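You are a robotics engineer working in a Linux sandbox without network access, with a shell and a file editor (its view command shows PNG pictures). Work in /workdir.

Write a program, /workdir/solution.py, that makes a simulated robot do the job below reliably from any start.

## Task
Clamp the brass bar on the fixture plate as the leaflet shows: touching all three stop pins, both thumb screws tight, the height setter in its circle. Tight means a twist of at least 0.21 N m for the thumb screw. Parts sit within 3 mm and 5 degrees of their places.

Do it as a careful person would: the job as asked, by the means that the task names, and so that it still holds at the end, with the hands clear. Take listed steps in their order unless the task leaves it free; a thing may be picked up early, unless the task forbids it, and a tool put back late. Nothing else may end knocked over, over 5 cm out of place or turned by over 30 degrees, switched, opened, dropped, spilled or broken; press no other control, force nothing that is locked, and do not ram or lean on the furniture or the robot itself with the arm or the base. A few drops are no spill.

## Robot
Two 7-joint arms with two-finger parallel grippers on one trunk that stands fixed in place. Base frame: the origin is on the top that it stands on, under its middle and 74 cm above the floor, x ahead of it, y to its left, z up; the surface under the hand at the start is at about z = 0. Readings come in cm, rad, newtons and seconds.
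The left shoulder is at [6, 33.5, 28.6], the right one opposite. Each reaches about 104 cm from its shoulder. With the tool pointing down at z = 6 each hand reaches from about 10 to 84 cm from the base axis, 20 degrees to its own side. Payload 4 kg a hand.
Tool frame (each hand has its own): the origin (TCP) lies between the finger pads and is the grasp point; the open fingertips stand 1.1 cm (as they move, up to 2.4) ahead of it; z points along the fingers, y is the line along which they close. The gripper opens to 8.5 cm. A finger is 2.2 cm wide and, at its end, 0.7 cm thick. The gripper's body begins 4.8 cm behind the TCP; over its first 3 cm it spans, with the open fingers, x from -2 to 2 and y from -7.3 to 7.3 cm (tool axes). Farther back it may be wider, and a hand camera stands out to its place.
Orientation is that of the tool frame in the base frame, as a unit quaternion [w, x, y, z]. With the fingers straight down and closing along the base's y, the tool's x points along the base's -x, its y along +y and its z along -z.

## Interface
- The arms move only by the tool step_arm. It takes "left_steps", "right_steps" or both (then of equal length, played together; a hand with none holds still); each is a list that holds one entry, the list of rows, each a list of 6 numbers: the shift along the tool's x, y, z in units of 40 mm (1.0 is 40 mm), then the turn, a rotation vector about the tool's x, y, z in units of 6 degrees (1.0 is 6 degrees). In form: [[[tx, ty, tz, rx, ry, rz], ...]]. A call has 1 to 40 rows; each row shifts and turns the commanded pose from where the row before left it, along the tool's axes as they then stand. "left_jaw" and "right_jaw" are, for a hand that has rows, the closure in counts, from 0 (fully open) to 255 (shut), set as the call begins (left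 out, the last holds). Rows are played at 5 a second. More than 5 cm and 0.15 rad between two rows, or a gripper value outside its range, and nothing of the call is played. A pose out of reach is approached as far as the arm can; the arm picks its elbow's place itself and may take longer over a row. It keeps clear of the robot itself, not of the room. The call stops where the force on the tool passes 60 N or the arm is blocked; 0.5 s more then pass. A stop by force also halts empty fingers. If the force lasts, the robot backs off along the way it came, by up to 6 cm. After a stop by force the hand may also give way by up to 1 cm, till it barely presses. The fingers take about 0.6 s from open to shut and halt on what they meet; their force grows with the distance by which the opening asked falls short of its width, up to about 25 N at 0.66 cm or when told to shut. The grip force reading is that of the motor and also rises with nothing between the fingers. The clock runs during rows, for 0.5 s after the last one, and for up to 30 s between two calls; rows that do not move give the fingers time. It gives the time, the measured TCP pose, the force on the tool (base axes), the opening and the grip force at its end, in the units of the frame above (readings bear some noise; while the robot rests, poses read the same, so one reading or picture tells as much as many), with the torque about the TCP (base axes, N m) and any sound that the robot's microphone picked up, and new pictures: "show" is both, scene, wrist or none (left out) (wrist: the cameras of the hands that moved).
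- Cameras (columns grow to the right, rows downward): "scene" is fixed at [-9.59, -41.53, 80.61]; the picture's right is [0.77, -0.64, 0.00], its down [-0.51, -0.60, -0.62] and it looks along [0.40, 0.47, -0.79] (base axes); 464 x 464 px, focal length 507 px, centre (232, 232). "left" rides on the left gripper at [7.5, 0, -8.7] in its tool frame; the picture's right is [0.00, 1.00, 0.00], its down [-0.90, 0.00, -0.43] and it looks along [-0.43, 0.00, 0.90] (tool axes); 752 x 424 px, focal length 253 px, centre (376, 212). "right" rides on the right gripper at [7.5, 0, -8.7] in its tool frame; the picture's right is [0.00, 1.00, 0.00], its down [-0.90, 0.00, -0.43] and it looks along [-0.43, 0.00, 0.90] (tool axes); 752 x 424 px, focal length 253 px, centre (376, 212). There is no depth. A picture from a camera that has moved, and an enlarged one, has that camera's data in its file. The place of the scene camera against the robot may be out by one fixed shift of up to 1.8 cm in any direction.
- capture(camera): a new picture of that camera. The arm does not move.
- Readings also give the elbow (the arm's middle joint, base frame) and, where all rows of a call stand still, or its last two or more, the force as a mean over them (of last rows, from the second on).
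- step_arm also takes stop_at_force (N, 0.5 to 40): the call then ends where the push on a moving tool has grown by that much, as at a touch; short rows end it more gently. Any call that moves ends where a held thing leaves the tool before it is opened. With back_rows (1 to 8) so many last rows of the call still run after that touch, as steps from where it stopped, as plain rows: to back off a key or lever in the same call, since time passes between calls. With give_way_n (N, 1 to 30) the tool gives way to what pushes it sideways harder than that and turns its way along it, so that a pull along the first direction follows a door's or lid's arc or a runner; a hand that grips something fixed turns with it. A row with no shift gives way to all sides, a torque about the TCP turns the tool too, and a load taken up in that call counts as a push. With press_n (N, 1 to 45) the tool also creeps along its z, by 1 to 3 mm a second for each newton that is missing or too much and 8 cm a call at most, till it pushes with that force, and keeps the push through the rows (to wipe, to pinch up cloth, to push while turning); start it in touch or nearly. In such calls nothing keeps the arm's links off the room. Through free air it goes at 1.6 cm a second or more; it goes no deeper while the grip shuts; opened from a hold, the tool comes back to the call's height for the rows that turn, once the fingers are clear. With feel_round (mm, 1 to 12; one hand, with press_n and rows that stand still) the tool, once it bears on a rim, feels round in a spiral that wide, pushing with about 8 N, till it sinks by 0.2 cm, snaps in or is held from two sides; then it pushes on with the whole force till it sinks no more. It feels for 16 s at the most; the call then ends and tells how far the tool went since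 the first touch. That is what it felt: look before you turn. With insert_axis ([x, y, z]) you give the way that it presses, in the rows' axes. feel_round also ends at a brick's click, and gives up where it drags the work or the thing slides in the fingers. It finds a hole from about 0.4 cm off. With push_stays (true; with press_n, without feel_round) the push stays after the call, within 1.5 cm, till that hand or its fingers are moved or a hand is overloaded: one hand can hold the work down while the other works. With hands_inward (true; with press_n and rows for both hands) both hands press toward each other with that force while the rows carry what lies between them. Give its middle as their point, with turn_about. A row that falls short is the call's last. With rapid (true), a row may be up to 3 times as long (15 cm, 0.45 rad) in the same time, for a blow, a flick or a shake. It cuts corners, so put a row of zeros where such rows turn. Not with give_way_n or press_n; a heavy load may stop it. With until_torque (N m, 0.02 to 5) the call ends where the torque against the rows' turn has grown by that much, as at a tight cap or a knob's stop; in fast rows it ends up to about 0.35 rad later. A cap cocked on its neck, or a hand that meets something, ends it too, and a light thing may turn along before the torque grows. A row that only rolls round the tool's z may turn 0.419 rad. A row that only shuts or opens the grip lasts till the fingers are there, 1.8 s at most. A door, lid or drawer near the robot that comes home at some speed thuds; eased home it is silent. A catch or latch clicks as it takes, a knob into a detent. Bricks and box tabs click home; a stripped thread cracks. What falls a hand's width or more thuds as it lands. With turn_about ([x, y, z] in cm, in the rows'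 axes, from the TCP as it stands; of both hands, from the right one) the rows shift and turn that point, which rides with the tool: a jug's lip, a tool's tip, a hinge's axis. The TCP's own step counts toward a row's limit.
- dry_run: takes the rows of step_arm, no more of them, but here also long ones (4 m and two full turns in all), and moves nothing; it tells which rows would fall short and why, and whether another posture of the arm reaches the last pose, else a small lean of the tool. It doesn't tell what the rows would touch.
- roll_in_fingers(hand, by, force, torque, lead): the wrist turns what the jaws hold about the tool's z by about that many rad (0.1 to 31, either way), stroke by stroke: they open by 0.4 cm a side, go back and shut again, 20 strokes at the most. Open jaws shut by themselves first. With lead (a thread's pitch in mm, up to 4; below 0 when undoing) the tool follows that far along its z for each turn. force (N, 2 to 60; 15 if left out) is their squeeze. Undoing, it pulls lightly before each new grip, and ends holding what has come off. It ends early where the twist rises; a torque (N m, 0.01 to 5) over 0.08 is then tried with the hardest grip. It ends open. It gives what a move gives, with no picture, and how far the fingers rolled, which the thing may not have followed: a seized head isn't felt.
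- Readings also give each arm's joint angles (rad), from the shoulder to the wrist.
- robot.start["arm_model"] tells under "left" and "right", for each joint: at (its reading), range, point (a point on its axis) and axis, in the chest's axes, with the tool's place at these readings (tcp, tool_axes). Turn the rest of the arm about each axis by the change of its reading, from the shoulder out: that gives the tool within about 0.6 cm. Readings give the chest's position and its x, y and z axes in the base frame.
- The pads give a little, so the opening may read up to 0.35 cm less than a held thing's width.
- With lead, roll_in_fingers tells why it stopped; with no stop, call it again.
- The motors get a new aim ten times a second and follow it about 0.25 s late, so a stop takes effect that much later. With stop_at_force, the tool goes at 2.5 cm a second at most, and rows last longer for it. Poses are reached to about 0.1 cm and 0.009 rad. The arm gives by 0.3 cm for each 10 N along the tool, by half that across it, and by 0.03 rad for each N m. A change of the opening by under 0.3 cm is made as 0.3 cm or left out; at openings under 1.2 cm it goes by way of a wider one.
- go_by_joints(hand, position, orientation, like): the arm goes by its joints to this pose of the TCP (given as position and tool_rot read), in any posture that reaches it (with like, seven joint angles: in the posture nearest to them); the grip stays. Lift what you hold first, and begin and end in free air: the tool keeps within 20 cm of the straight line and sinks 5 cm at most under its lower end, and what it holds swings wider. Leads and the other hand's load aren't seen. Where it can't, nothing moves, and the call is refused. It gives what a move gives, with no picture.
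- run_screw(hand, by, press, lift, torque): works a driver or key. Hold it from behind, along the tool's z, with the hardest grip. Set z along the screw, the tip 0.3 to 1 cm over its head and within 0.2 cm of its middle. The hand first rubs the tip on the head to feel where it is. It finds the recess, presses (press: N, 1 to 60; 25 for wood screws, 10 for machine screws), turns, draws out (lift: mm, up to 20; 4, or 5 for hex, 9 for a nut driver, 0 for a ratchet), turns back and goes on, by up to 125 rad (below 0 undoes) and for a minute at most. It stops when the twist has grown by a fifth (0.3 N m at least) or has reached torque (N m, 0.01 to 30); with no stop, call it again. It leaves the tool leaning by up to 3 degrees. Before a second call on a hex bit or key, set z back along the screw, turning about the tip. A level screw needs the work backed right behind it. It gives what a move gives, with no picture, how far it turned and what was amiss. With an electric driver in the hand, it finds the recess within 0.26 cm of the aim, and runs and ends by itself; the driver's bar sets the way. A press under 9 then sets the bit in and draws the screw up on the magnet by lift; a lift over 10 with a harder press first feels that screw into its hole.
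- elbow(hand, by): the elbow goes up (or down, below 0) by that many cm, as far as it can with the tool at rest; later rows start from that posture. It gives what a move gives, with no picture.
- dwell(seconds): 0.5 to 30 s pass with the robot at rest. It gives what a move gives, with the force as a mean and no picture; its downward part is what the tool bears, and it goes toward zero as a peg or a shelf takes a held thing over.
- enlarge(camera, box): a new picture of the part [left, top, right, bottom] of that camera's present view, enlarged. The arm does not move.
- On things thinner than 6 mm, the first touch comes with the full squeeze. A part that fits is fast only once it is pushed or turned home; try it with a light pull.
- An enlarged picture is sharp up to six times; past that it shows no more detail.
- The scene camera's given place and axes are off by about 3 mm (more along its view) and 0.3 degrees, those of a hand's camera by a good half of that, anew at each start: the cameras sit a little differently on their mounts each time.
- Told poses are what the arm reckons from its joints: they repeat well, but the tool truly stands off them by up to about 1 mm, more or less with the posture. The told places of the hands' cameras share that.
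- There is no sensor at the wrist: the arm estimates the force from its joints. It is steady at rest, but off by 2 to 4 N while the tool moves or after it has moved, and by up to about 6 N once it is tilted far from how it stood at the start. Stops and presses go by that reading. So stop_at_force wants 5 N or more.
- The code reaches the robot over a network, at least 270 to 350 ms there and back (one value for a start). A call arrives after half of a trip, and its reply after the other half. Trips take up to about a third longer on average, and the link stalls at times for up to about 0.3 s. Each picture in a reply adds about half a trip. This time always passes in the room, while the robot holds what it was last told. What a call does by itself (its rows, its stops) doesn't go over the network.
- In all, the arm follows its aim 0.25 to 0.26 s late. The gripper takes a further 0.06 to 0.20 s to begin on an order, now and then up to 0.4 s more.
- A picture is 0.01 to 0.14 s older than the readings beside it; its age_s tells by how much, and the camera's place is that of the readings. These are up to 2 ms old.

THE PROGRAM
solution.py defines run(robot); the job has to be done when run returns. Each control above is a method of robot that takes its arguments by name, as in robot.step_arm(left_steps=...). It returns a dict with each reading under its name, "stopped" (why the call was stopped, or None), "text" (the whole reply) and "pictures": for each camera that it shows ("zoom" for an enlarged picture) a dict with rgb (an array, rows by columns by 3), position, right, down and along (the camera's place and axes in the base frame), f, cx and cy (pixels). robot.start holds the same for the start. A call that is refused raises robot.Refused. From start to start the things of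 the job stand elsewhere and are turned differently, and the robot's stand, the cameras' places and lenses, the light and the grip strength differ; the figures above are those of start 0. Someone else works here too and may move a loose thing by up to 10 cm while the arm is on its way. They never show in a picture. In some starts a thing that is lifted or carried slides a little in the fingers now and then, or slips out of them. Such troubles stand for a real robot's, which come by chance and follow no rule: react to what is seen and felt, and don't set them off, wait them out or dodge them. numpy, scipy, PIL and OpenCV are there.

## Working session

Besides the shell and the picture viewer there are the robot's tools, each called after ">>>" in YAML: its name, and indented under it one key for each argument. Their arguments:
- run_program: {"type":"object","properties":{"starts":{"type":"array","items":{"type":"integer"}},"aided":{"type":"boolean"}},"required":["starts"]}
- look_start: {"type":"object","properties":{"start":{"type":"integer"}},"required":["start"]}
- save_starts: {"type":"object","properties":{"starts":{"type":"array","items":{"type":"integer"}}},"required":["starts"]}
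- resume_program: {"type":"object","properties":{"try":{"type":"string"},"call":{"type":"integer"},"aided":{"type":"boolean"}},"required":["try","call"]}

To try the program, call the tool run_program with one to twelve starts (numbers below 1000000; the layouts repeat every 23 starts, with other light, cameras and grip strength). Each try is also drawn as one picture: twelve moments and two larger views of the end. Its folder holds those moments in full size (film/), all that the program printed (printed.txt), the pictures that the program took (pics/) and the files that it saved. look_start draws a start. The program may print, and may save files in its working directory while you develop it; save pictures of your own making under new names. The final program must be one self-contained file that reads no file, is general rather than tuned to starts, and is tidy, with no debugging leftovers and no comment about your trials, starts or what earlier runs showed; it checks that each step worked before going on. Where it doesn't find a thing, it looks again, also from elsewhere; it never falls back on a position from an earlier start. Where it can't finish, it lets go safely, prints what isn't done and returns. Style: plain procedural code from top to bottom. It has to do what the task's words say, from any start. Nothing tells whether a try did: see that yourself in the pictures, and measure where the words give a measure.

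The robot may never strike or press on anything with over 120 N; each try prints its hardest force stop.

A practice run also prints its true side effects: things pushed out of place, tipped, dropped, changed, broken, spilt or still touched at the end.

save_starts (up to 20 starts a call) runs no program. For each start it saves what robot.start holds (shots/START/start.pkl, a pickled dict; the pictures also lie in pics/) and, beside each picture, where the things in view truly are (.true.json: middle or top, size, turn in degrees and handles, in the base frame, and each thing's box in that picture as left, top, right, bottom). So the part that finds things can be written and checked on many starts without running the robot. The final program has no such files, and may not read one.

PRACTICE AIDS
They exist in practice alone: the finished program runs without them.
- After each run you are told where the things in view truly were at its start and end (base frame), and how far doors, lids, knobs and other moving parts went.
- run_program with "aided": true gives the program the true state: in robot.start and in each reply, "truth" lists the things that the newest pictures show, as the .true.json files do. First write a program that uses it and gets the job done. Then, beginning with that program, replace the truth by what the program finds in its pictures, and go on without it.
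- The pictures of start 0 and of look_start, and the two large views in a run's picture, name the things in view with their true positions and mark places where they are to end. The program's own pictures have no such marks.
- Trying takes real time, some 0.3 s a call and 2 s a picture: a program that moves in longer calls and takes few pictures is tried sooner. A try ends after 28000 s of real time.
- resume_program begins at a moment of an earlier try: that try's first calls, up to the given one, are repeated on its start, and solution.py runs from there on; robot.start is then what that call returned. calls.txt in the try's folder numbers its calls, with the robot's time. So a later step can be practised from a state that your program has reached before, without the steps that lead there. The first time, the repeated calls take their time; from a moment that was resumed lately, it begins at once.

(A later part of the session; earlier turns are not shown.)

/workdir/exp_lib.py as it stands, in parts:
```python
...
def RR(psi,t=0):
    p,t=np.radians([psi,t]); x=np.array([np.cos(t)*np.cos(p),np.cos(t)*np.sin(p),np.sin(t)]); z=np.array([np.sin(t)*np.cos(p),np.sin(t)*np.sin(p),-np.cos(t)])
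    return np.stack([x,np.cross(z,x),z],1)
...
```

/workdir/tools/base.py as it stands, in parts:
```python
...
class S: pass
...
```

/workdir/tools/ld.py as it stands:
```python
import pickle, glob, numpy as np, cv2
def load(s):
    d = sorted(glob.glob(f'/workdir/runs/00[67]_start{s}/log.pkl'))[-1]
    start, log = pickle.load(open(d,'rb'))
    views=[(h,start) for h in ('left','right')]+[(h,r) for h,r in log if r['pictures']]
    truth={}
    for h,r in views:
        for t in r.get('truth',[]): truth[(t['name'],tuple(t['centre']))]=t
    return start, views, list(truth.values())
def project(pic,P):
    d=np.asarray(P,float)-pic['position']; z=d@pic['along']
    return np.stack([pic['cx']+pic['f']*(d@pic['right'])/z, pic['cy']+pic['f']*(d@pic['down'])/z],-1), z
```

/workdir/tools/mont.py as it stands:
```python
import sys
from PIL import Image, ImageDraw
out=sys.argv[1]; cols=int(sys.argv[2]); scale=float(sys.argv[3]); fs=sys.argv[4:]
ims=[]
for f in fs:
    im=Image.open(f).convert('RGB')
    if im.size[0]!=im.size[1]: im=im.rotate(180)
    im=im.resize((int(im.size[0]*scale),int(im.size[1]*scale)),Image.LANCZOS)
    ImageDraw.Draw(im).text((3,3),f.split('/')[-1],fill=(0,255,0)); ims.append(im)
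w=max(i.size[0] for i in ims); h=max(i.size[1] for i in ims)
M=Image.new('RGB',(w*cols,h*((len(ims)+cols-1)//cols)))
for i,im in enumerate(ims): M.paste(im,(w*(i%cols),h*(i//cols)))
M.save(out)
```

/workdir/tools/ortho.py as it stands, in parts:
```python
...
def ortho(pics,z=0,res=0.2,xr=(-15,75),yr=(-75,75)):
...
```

View /workdir/runs/012_start0/film.png

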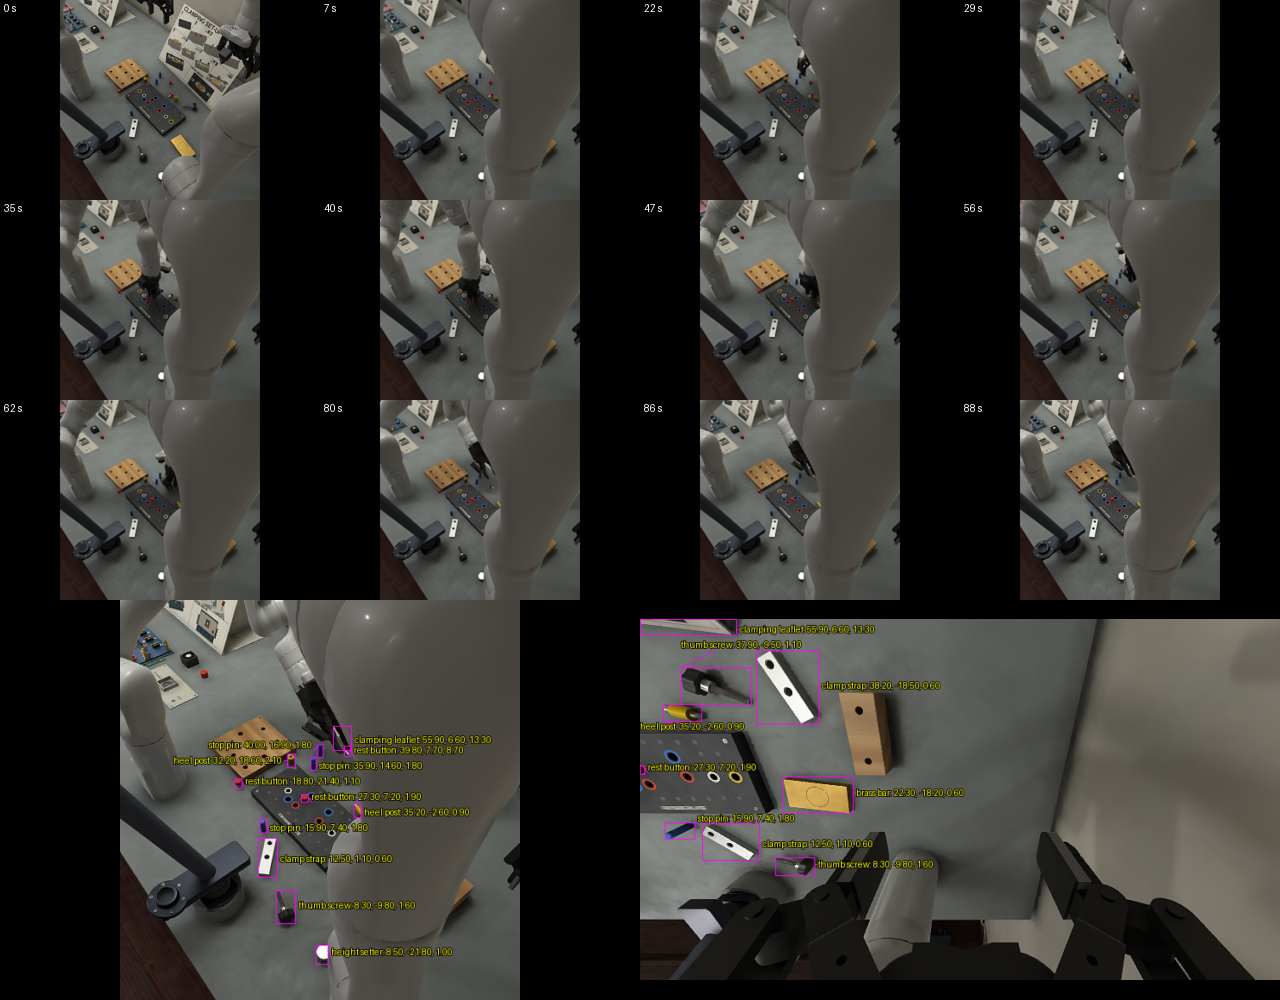

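```bash
cd /workdir; cat runs/012_start0/calls.txt | cut -c1-200; ls runs/012_start0 runs/012_start0/film
```

```text
1 7.1 s go_by_joints
2 22.0 s go_by_joints
3 23.7 s step_arm
4 25.4 s step_arm
5 26.9 s step_arm
6 28.6 s step_arm
7 33.4 s go_by_joints
8 34.8 s step_arm
9 38.4 s step_arm
10 39.9 s step_arm
11 41.6 s step_arm
12 43.5 s go_by_joints
13 44.8 s step_arm
14 46.5 s step_arm
15 48.1 s step_arm
16 49.8 s step_arm
17 50.4 s enlarge
18 55.8 s go_by_joints
19 57.4 s step_arm
20 58.0 s enlarge
21 60.5 s step_arm
22 62.0 s step_arm
23 63.7 s step_arm
24 64.3 s enlarge
25 80.0 s go_by_joints
26 81.2 s step_arm
27 83.2 s step_arm
28 84.7 s step_arm
29 86.4 s step_arm
30 87.1 s enlarge
runs/012_start0:
calls.txt
film
film.png
pics
printed.txt
solution.py

runs/012_start0/film:
00_0s.png
01_7s.png
02_22s.png
03_29s.png
04_35s.png
05_40s.png
06_47s.png
07_56s.png
08_62s.png
09_80s.png
10_86s.png
11_88s.png
```

```bash
cd /workdir
python3 - <<'E'
import pickle,numpy as np
s=pickle.load(open('shots/0/start.pkl','rb'))
print(s.keys())
for h in ('left','right'):
    m=s['arm_model'][h]
    print(m if not isinstance(m,dict) else {k:v for k,v in m.items()})
E
python3 tools/mont.py view/m0.png 2 1.0 runs/012_start0/pics/*zoom.png
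```

```text
dict_keys(['stopped', 'text', 'time_s', 'left_position', 'left_tool_rot', 'left_contact_force', 'left_ft_torque', 'left_opening', 'left_grip_force', 'left_joint angles', 'left_elbow', 'right_position', 'right_tool_rot', 'right_contact_force', 'right_ft_torque', 'right_opening', 'right_grip_force', 'right_joint angles', 'right_elbow', 'chest position', 'chest axes', 'pictures', 'arm_model'])
{'at': [-0.07016, 0.21118, -0.52063, 1.61373, 0.10612, 1.34355, 2.67315], 'range': [[-3.05433, 3.05433], [-2.19911, 2.19911], [-3.05433, 3.05433], [0.03491, 2.53073], [-3.05433, 3.05433], [-2.04204, 2.04204], [-3.05433, 3.05433]], 'point': [[6.0, 33.0, -12.83], [5.96, 33.54, 0.0], [10.32, 34.48, 20.57], [14.45, 34.22, 41.21], [32.34, 24.54, 36.61], [41.56, 19.89, 34.24], [41.56, 19.85, 17.5]], 'axis': [[0.0, 0.0, -1.0], [-0.0701, 0.9975, 0.0], [0.2092, 0.0147, 0.9778], [0.4244, 0.8995, -0.1043], [0.8712, -0.437, -0.2237], [0.4481, 0.894, -0.0011], [0.0009, -0.0017, -1.0]], 'slides': [False, False, False, False, False, False, False], 'tcp': [41.58, 19.82, 3.29], 'tool_axes': [[-1.0, -0.0038, -0.0009], [-0.0038, 1.0, -0.0017], [0.0009, -0.0017, -1.0]]}
{'at': [-0.18291, 0.31765, -0.78592, 1.59244, 0.22881, 1.32593, 2.50769], 'range': [[-3.05433, 3.05433], [-2.19911, 2.19911], [-3.05433, 3.05433], [0.03491, 2.53073], [-3.05433, 3.05433], [-2.04204, 2.04204], [-3.05433, 3.05433]], 'point': [[6.0, -33.0, -12.83], [5.9, -33.53, 0.0], [12.25, -35.35, 19.99], [18.37, -36.02, 40.12], [34.33, -23.52, 35.23], [42.6, -17.42, 32.68], [42.6, -17.38, 15.93]], 'axis': [[0.0, 0.0, 1.0], [0.1818, 0.9833, 0.0], [-0.3071, 0.0568, -0.95], [-0.5324, 0.8172, 0.2209], [-0.7821, -0.5747, 0.2411], [-0.592, 0.806, 0.0008], [-0.0006, -0.0015, 1.0]], 'slides': [False, False, False, False, False, False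, False], 'tcp': [42.61, -17.36, 1.73], 'tool_axes': [[-1.0, 0.0005, -0.0006], [0.0005, 1.0, 0.0015], [0.0006, 0.0015, -1.0]]}
```

View /workdir/view/m0.png

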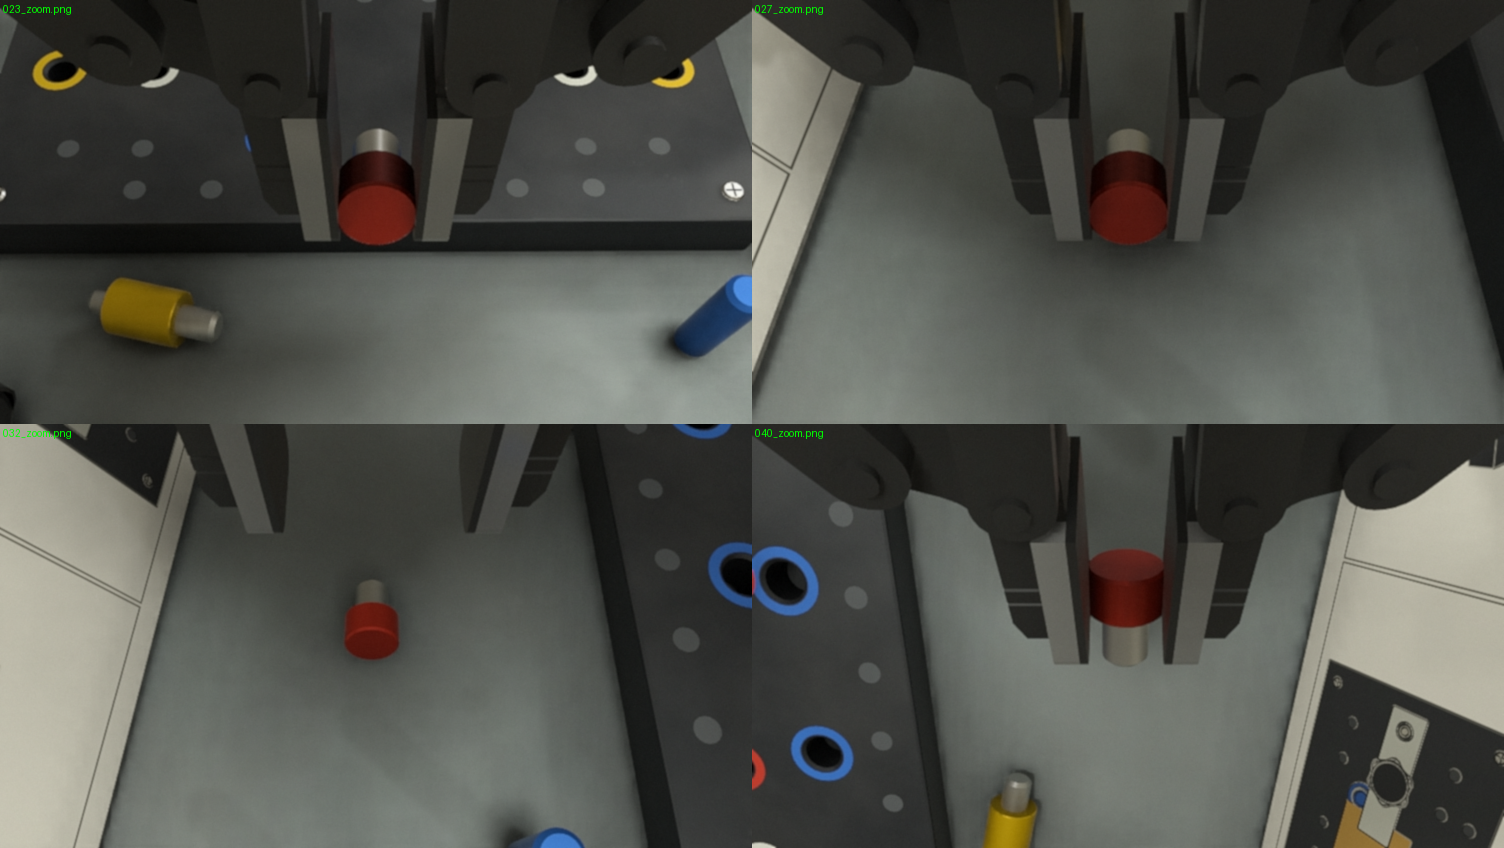

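```bash
mkdir -p /workdir/src; cd /workdir/src; cat > 00_head.py <<'E'
"""Clamp the brass bar on the fixture plate, following the leaflet.

Lengths are in cm, angles in rad. A pose is a 4 x 4 matrix in the base frame. A part's pose
lies in its middle, with z pointing up as the part is fitted and x along a bar or a strap.
"""
import cv2
import numpy as np
from scipy import ndimage
from scipy.spatial.transform import Rotation

PI = np.pi
UP = np.array([0.0, 0.0, 1.0])

# The robot.
SIDE = {'left': 1, 'right': -1}
UPPER_ARM, FOREARM, WRIST_TO_TCP = 42.08, 31.43, 30.95
JOINT_HIGH = np.array([2.95, 2.1, 2.95, 2.5, 2.95, 1.95, 2.93])
JOINT_LOW = np.array([-2.95, -2.1, -2.95, 0.3, -2.95, -1.95, -2.93])
FULLY_OPEN = 8.5
CAMERA_IN_TOOL = np.array([7.5, 0.0, -8.7])

# Round parts as stacked sections (radius, from z, to z, colour); flat parts as half sizes.
ROUND = {
    'button': [(0.5, -1.1, 0.1, 'steel'), (0.8, 0.1, 1.1, 'red')],
    'pin': [(0.6, -1.8, 1.8, 'blue')],
    'post': [(0.5, -2.1, -0.9, 'steel'), (0.9, -0.9, 1.3, 'yellow'), (0.41, 1.3, 2.1, 'steel')],
    'screw': [(0.4, -3.05, 0.95, 'steel'), (0.8, 0.95, 1.75, 'steel'), (1.55, 1.75, 3.05, 'black')],
    'setter': [(1.5, -1.0, -0.4, 'green'), (1.3, -0.4, 1.0, 'steel')],
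}
FLAT = {'bar': (5.0, 2.5, 0.6), 'strap': (4.3, 1.2, 0.6)}

# The plate's marked holes (x, y from its middle, outer radius of the ring, colour).
PLATE_TOP = 2.0
RINGS = [(1.3, 3.2, 0.97, 'red'), (-1.3, 3.2, 0.97, 'red'), (0.0, -3.5, 0.97, 'red'),
         (3.125, 3.0, 1.065, 'blue'), (3.125, -3.0, 1.065, 'blue'), (-1.5, 5.625, 1.065, 'blue'),
         (0.0, 11.0, 0.97, 'yellow'), (0.0, -11.0, 0.97, 'yellow'),
         (0.0, 7.6, 0.87, 'steel'), (0.0, -7.6, 0.87, 'steel')]

# What the program knows: the robot, its last readings, the bench and the parts.
S = {}


E
cat > 10_geom.py <<'E'
# ---------------------------------------------------------------- poses and solids

def turn(vector):
    return Rotation.from_rotvec(vector).as_matrix()


def frame(position, axes=np.eye(3)):
    pose = np.eye(4)
    pose[:3, :3] = axes
    pose[:3, 3] = position
    return pose


def shifted(pose, shift):
    pose = pose.copy()
    pose[..., :3, 3] += shift
    return pose


def carried(pose, points):
    """Points given in a pose's own axes, in the base frame."""
    return np.asarray(points, float) @ pose[:3, :3].T + pose[:3, 3]


def unit(vector):
    return vector / np.maximum(np.linalg.norm(vector, axis=-1, keepdims=True), 1e-9)


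def heading(vector):
    return np.arctan2(vector[1], vector[0])


def angle_between(pose, other):
    return Rotation.from_matrix(pose[:3, :3].T @ other[:3, :3]).magnitude()


def hand_axes(yaw, tilt=0.0):
    """Fingers down with the camera toward yaw; tilt swings the fingers toward the camera's side."""
    return turn(yaw * UP) @ turn([0, -tilt, 0]) @ np.diag([1.0, -1.0, -1.0])


def box(pose, half):
    return pose, np.array(half, float), False


def rod(start, end, radius):
    start, end = np.array(start, float), np.array(end, float)
    z = unit(end - start)
    x = unit(np.cross(z, [0.6, 0.8, 0.01]))
    half = np.array([radius, radius, np.linalg.norm(end - start) / 2])
    return frame((start + end) / 2, np.stack([x, np.cross(z, x), z], 1)), half, True


def part_solids(kind, pose):
    if kind in FLAT:
        return [box(pose, FLAT[kind])]
    return [(pose @ frame((low + high) / 2 * UP), np.array([r, r, (high - low) / 2]), True)
            for r, low, high, _ in ROUND[kind]]


def distance_to(solids, points, cap=12.0):
    """Signed distance from each point to the nearest solid, up to cap."""
    flat = points.reshape(-1, 3)
    nearest = np.full(len(flat), cap)
    for pose, half, is_round in solids:
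        local = np.abs((flat - pose[:3, 3]) @ pose[:3, :3])
        near = np.flatnonzero((local[:, 0] < half[0] + cap) & (local[:, 1] < half[1] + cap))
        over = local[near] - half
        if is_round:
            over = np.stack([np.hypot(local[near, 0], local[near, 1]) - half[0], over[:, 2]], 1)
        gap = np.linalg.norm(np.maximum(over, 0), axis=1) + np.minimum(over.max(1), 0)
        nearest[near] = np.minimum(nearest[near], gap)
    return nearest.reshape(points.shape[:-1])


def hidden(solids, points, eye):
    """Which of the points a solid hides from the eye."""
    result = np.zeros(len(points), bool)
    for pose, half, is_round in solids:
        start = (points - pose[:3, 3]) @ pose[:3, :3]
        ray = (eye - points) @ pose[:3, :3] + 1e-9
        half = half - 0.02
        ends = (half - start) / ray, (-half - start) / ray
        enter, leave = np.minimum(*ends).max(1), np.maximum(*ends).min(1)
        if is_round:
            a = (ray[:, :2] ** 2).sum(1)
            b = (ray[:, :2] * start[:, :2]).sum(1)
            root = np.sqrt(np.maximum(b * b - a * ((start[:, :2] ** 2).sum(1) - half[0] ** 2), 0))
            enter, leave = np.maximum(enter, (-b - root) / a), np.minimum(leave, (-b + root) / a)
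        result |= np.minimum(leave, 1) > np.maximum(enter, 0)
    return result


# ---------------------------------------------------------------- the arms

def shoulder(hand):
    return np.array([6.0, 33.0 * SIDE[hand], 28.59])


def other(hand):
    return 'left' if hand == 'right' else 'right'


def tool_pose(hand):
    w, x, y, z = S['now'][hand + '_tool_rot']
    return frame(S['now'][hand + '_position'], Rotation.from_quat([x, y, z, w]).as_matrix())


def joints(hand):
    return np.array(S['now'][hand + '_joint angles'], float)


def opening(hand):
    return float(S['now'][hand + '_opening'])


def tip_ahead(width):
    """How far the fingertips stand ahead of the TCP at this opening."""
    return np.sqrt(5.75 ** 2 - (width / 2 - 0.57) ** 2) - 3.3


def euler(order, *angles):
    return Rotation.from_euler(order, np.stack(angles, -1).reshape(-1, len(order))).as_matrix()


def forward(hand, q):
    """Elbows, wrists and tool poses for rows of joint angles."""
    s, q = SIDE[hand], np.atleast_2d(q)
    upper = euler('ZY', -s * q[:, 0], q[:, 1])
    fore = upper @ euler('ZY', s * q[:, 2], q[:, 3])
    elbow = shoulder(hand) + UPPER_ARM * upper[:, :, 2]
    wrist = elbow + FOREARM * fore[:, :, 2]
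    tool = np.tile(np.eye(4), (len(q), 1, 1))
    tool[:, :3, :3] = fore @ euler('ZYZ', s * q[:, 4], q[:, 5], s * q[:, 6]) * [-1, -1, 1]
    tool[:, :3, 3] = wrist + WRIST_TO_TCP * tool[:, :3, 2]
    return elbow, wrist, tool


def posture(hand, poses, like=None):
    """Joint angles, elbow up, for a stack of tool poses, and which of them the arm can take."""
    s = SIDE[hand]
    reach = poses[:, :3, 3] - WRIST_TO_TCP * poses[:, :3, 2] - shoulder(hand)
    cosine = ((reach ** 2).sum(1) - UPPER_ARM ** 2 - FOREARM ** 2) / (2 * UPPER_ARM * FOREARM)
    bend = np.arccos(np.clip(cosine, -1, 1))
    lean = (np.arctan2(np.hypot(reach[:, 0], reach[:, 1]), reach[:, 2])
            - np.arctan2(FOREARM * np.sin(bend), UPPER_ARM + FOREARM * np.cos(bend)))
    swing = np.arctan2(reach[:, 1], reach[:, 0])
    rest = euler('ZY', swing, lean + bend).transpose(0, 2, 1) @ poses[:, :3, :3] * [-1, -1, 1]
    roll = s * np.arctan2(rest[:, 1, 2], rest[:, 0, 2])
    pitch = np.arccos(np.clip(rest[:, 2, 2], -1, 1))
    spin = s * np.arctan2(rest[:, 2, 1], -rest[:, 2, 0])
    flip = np.cos(roll - (0 if like is None else like[..., 4])) < 0
    roll, spin = [(angle + PI * flip + PI) % (2 * PI) - PI for angle in (roll, spin)]
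    q = np.stack([-s * swing, lean, 0 * lean, bend, roll, np.where(flip, -pitch, pitch), spin], 1)
    return q, ((q > JOINT_LOW) & (q < JOINT_HIGH)).all(1) & (pitch > 0.15)


def hand_spheres(width):
    """The hand as spheres in the tool frame: points on the fingers, then the bulk with a margin."""
    tip = tip_ahead(width)
    outline = [(0, 0), (0.7, 0), (1.35, 0.7), (1.35, 1.5), (1.35, 2.5), (1.35, 3.6), (0, 1), (0, 2.2)]
    spheres = []
    for s in (-1, 1):
        spheres += [(x, s * (width / 2 + out), tip - back, 0.0)
                    for out, back in outline for x in (-1.1, -0.55, 0, 0.55, 1.1)]
        spheres += [(0, s * (width / 2 + 1.2), tip - 5.0, 2.0), (0, s * (width / 2 + 1.8), tip - 7.0, 2.4),
                    (0, s * (4.7 + 0.1 * width), -7.5, 2.5), (0, s * 1.5, -7.0, 2.6),
                    (5.5, s * 2.5, -15.5, 4.2)]
    spheres += [(0, 0, -11.5, 4.8), (-3.8, 0, -10.2, 2.7), (-3.8, 0, -12.5, 2.7), (8.3, 0, -10.2, 3.5)]
    spheres += [(0, 0, z, 5.8) for z in (-16, -21, -26, -31)]
    return np.array(spheres)


def hand_solids(pose, width):
    """The fingers and their links as boxes, for what they hide from the camera."""
    tip = tip_ahead(width)
    solids = [box(pose @ frame([0, 0, -7.0]), (2.3, 7.5, 2.4))]
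    for s in (-1, 1):
        solids += [box(pose @ frame([0, s * (width / 2 + 0.75), tip - 1.85]), (1.25, 0.75, 2.0)),
                   box(pose @ frame([0, s * (width / 2 + 1.3), tip - 4.3]), (2.0, 1.5, 1.2)),
                   box(pose @ frame([0, s * (width / 4 + 2.8), tip - 6.3]), (2.1, 2.8, 1.7))]
    return solids


def arm_solids(hand):
    elbow, wrist, tool = [item[0] for item in forward(hand, joints(hand))]
    return [rod(shoulder(hand), elbow + 5 * unit(elbow - shoulder(hand)), 6.5), rod(elbow, wrist, 6.0),
            box(tool @ frame([2.5, 0, -16.5]), (8.5, 7.5, 19.5))]


def robot_solids():
    """The columns that carry the arms and the camera mast between them."""
    return ([rod([6, 33 * s, 0], [6, 33 * s, 33], 4.9) for s in (-1, 1)]
            + [rod([0, 0, 0], [0, 0, 14], 5.5), rod([0, 0, 0], [0, 0, 110], 3.0),
               box(frame([-6, 0, 12]), (10, 4, 5))])


def bench_solids(skip=()):
    """Everything on the bench, the table top aside."""
    solids = robot_solids() + [solid for group in S['fixed'].values() for solid in group]
    for part in S['parts']:
        if part is not S['held'] and not any(part is item for item in skip):
            solids += part_solids(part['kind'], part['pose'])
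    return solids


def clearance(hand, q, width, solids, load=None):
    """The least gap, for each row of joint angles, between arm, hand and load and the room."""
    elbow, wrist, tool = forward(hand, q)
    spheres = hand_spheres(width)
    if load is not None:
        spheres = np.vstack([spheres, load])
    points = spheres[:, :3] @ tool[:, :3, :3].transpose(0, 2, 1) + tool[:, None, :3, 3]
    links = [shoulder(hand) + f * (elbow - shoulder(hand)) for f in (0.45, 0.65, 0.85, 1.0)]
    links += [elbow + f * (wrist - elbow) for f in (0.25, 0.5, 0.75)]
    points = np.concatenate([points, np.stack(links, 1)], 1)
    radii = np.concatenate([spheres[:, 3], np.full(len(links), 7.0)])
    fine = radii == 0
    to_table = points[..., 2] - radii + 3.0 * fine
    return np.minimum.reduce([distance_to(solids, points[:, fine], 3.0).min(1), to_table.min(1),
                              (distance_to(solids, points[:, ~fine], 10.0) - radii[~fine]).min(1)])


def load_spheres():
    """The held part as spheres in the tool frame."""
    if S['held'] is None:
        return None
    spheres = []
    for pose, half, is_round in part_solids(S['held']['kind'], S['grip']):
        corners = [(0, 0, z) for z in (-1, 1)] if is_round else [(x, y, 0) for x in (-1, 0, 1) for y in (-1, 1)]
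        spheres += [(*point, half[0] if is_round else half[2]) for point in carried(pose, corners * half)]
    return np.array(spheres)


E
cat > 20_motion.py <<'E'
# ---------------------------------------------------------------- moving

def command(name, **arguments):
    S['now'] = getattr(S['robot'], name)(**arguments)
    return S['now']


def set_jaw(hand, width):
    """Open the fingers to this width; 0 shuts them with their full force."""
    counts = 255 if width == 0 else int(np.clip((8.51 - width) / 0.0335, 0, 255))
    command('step_arm', **{hand + '_steps': [[[0.0] * 6]], hand + '_jaw': counts})


def slide(hand, goal, step=2.0, **options):
    """Move the tool straight to a pose; tells whether it got there."""
    start = tool_pose(hand)
    shift = goal[:3, 3] - start[:3, 3]
    rotation = Rotation.from_matrix(start[:3, :3].T @ goal[:3, :3]).as_rotvec()
    count = int(np.clip(np.ceil(max(np.linalg.norm(shift) / step, np.linalg.norm(rotation) / 0.08)), 1, 40))
    rows = [[*map(float, shift @ start[:3, :3] @ turn(rotation * i / count) / count / 4.0),
             *map(float, np.degrees(rotation) / count / 6.0)] for i in range(count)]
    reply = command('step_arm', **{hand + '_steps': [rows]}, **options)
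    return not reply['stopped'] and np.linalg.norm(tool_pose(hand)[:3, 3] - goal[:3, 3]) < 0.4


def route(hand, goal, banned):
    """Postures that lead to the goal posture by clear, direct swings, or None."""
    start = joints(hand)
    solids = bench_solids() + arm_solids(other(hand))
    width, load = opening(hand), load_spheres()
    between = np.array([start + f * (goal - start) for f in (0, 0.33, 0.5, 0.67, 1)])
    poses = forward(hand, between)[2]
    nodes = [start, goal]
    for lift in (8, 18):
        q, possible = posture(hand, shifted(poses, lift * UP), between)
        nodes += list(q[possible])
    for x, y in ((32, 14), (36, 34)):
        home = posture(hand, frame([x, y * SIDE[hand], 27], hand_axes(0))[None])[0][0]
        nodes += [np.append(home[:6], spin) for spin in between[::2, 6]]
    gaps = np.minimum(clearance(hand, np.array(nodes), width, solids, load), 1.5)

    def is_clear(a, b):
        count = int(np.abs(nodes[b] - nodes[a]).max() / 0.05) + 8
        q = np.linspace(nodes[a], nodes[b], count)
        track = forward(hand, q)[2][:, :3, 3]
        astray = np.linalg.norm(track - np.linspace(track[0], track[-1], count), axis=1).max()
        needed = min([1.5] + [gaps[i] - 0.15 for i in (a, b) if i < 2])
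        return (astray < 16 and track[:, 2].min() > min(track[0, 2], track[-1, 2]) - 2.5
                and clearance(hand, q, width, solids, load).min() >= needed)

    queue, reached = [(0.0, [0])], set()
    while queue:
        queue.sort(reverse=True)
        cost, path = queue.pop()
        if path[-1] in reached or (len(path) > 1 and not is_clear(*path[-2:])):
            continue
        if path[-1] == 1:
            return [nodes[i] for i in path[1:]]
        reached.add(path[-1])
        queue += [(cost + 1.2 + np.abs(node - nodes[path[-1]]).max(), path + [i])
                  for i, node in enumerate(nodes) if i not in reached
                  and not (len(path) == 1 and any(np.allclose(node, q, atol=0.02) for q in banned))]
    return None


def swing_to(hand, goal):
    """Bring the tool to a pose in free air, by the joints; tells whether it got there."""
    q, possible = posture(hand, goal[None])
    if not possible[0]:
        return False
    banned = []
    for _ in range(5):
        if np.abs(joints(hand) - q[0]).max() < 0.02:
            return True
        path = route(hand, q[0], banned)
        if path is None:
            return False
        for node in path:
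            pose = forward(hand, node)[2][0]
            x, y, z, w = map(float, Rotation.from_matrix(pose[:3, :3]).as_quat())
            try:
                reply = command('go_by_joints', hand=hand, position=[*map(float, pose[:3, 3])],
                                orientation=[w, x, y, z], like=[*map(float, node)])
            except S['robot'].Refused:
                banned.append(node)
                break
            if reply['stopped']:
                return False
        else:
            return np.linalg.norm(tool_pose(hand)[:3, 3] - goal[:3, 3]) < 0.5
    return False


def rest_pose(hand):
    return frame([30, 50, 34], hand_axes(0)) if hand == 'left' else frame([35, -40, 38], hand_axes(0))


def go_to(hand, goal):
    """Swing one hand to a pose once the other one is out of the way."""
    idle = other(hand)
    if np.linalg.norm(tool_pose(idle)[:3, 3] - rest_pose(idle)[:3, 3]) > 2:
        swing_to(idle, rest_pose(idle))
    return swing_to(hand, goal)


E
cd ..; cat > exp1.py <<'E'
import pickle, time
STATIONS = [(32, 12, 180, 10), (20, 8, 195, 25), (34, 12, 270, 10), (36, 12, 0, 15), (36, 34, 0, 15), (32, 35, 90, 20), (32, 35, 150, 25)]
def run(robot):
    S.update(robot=robot, now=robot.start, parts=[], held=None, fixed={})
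    S['fixed']['walls'] = [box(frame([72, 0, 100]), (10, 200, 100)), box(frame([0, -62, 100]), (200, 10, 100))]
    S['fixed']['leaflet'] = [box(frame([70, 0, 0]), (25, 45, 24))]
    log=[]
    command('step_arm', left_steps=[[[0.]*6]], right_steps=[[[0.]*6]], left_jaw=255, right_jaw=255)
    for hand in ('left','right'):
        s=SIDE[hand]
        for x,y,yaw,tilt in STATIONS:
            t0=time.process_time()
            ok=go_to(hand, frame([x,y*s,30],hand_axes(np.radians(yaw*s),np.radians(tilt))))
            print(hand,x,y,yaw,ok,S['now']['time_s'],'%.2f'%(time.process_time()-t0))
            if ok:
                r=command('step_arm', **{hand+'_steps':[[[0.]*6]]}, show='wrist')
                log.append((hand,r))
    pickle.dump((robot.start,log),open('log.pkl','wb'))
E
cat src/00_head.py src/10_geom.py src/20_motion.py exp1.py > solution.py
cat > /tmp/t.py <<'E'
import sys,pickle; sys.path.insert(0,'/workdir')
from solution import *
st=pickle.load(open('/workdir/shots/0/start.pkl','rb'))
class R:
    start=st
    class Refused(Exception): pass
    def __init__(s): s.now=dict(st)
    def step_arm(s,**k): return s.now
    def go_by_joints(s,hand,position,orientation,like):
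        s.now=dict(s.now); s.now[hand+'_position']=position; s.now[hand+'_tool_rot']=orientation; s.now[hand+'_joint angles']=like
        print('   gbj',hand,np.round(position,1),np.round(like,2)); return s.now
S.update(now=st)
for h in SIDE: print(forward(h,joints(h))[2][0].round(2), tool_pose(h).round(2))
import os; os.chdir('/tmp')
run(R())
E
python3 /tmp/t.py
```

```text
[[-1.   -0.    0.   42.2 ]
 [-0.    1.   -0.   19.85]
 [-0.   -0.   -1.   31.75]
 [ 0.    0.    0.    1.  ]] [[-1.   -0.    0.   41.58]
 [-0.    1.   -0.   19.81]
 [ 0.   -0.   -1.   31.89]
 [ 0.    0.    0.    1.  ]]
[[ -1.     0.     0.    43.55]
 [  0.     1.     0.   -17.32]
 [ -0.     0.    -1.    30.03]
 [  0.     0.     0.     1.  ]] [[ -1.     0.     0.    42.61]
 [  0.     1.     0.   -17.37]
 [  0.     0.    -1.    30.31]
 [  0.     0.     0.     1.  ]]
   gbj right [ 35. -40.  38.] [-0.24 -0.04 -0.    1.66  0.    1.52  0.24]
   gbj left [32. 12. 30.] [ 0.59  0.19  0.    1.69 -0.1   1.41  2.57]
left 32 12 180 True 0.0 0.04
   gbj left [20.  8. 30.] [ 0.68  0.13  0.    1.84 -0.35  1.44  2.29]
left 20 8 195 True 0.0 0.01
   gbj left [34. 12. 30.] [ 0.51  0.05  0.    1.84 -0.17  1.16  1.12]
left 34 12 270 True 0.0 0.02
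   gbj left [36. 12. 30.] [ 0.76  0.02  0.    1.9   0.21  1.04 -0.85]
left 36 12 0 True 0.0 0.02
   gbj left [36. 34. 30.] [-0.05 -0.19 -0.    2.08 -0.01  0.98  0.05]
left 36 34 0 True 0.0 0.02
   gbj left [32. 35. 30.] [ 0.32 -0.04 -0.    1.99  0.34  1.32 -2.  ]
left 32 35 90 True 0.0 0.02
   gbj left [32. 35. 30.] [ 0.12  0.2   0.    1.75  0.17  1.59 -2.77]
left 32 35 150 True 0.0 0.02
   gbj left [30. 50. 34.] [-0.62 -0.04 -0.    1.79  0.    1.39  0.62]
   gbj right [ 32. -12.  30.] [ 0.59  0.19  0.    1.69 -0.1   1.41  2.57]
right 32 12 180 True 0.0 0.04
   gbj right [20. -8. 30.] [ 0.68  0.13  0.    1.84 -0.35  1.44  2.29]
right 20 8 195 True 0.0 0.01
   gbj right [ 34. -12.  30.] [ 0.51  0.05  0.    1.84 -0.17  1.16  1.12]
right 34 12 270 True 0.0 0.02
   gbj right [ 36. -12.  30.] [ 0.76  0.02  0.    1.9   0.21  1.04 -0.85]
right 36 12 0 True 0.0 0.02
   gbj right [ 36. -34.  30.] [-0.05 -0.19 -0.    2.08 -0.01  0.98  0.05]
right 36 34 0 True 0.0 0.02
   gbj right [ 32. -35.  30.] [ 0.32 -0.04 -0.    1.99  0.34  1.32 -2.  ]
right 32 35 90 True 0.0 0.02
   gbj right [ 32. -35.  30.] [ 0.12  0.2   0.    1.75  0.17  1.59 -2.77]
right 32 35 150 True 0.0 0.02
```

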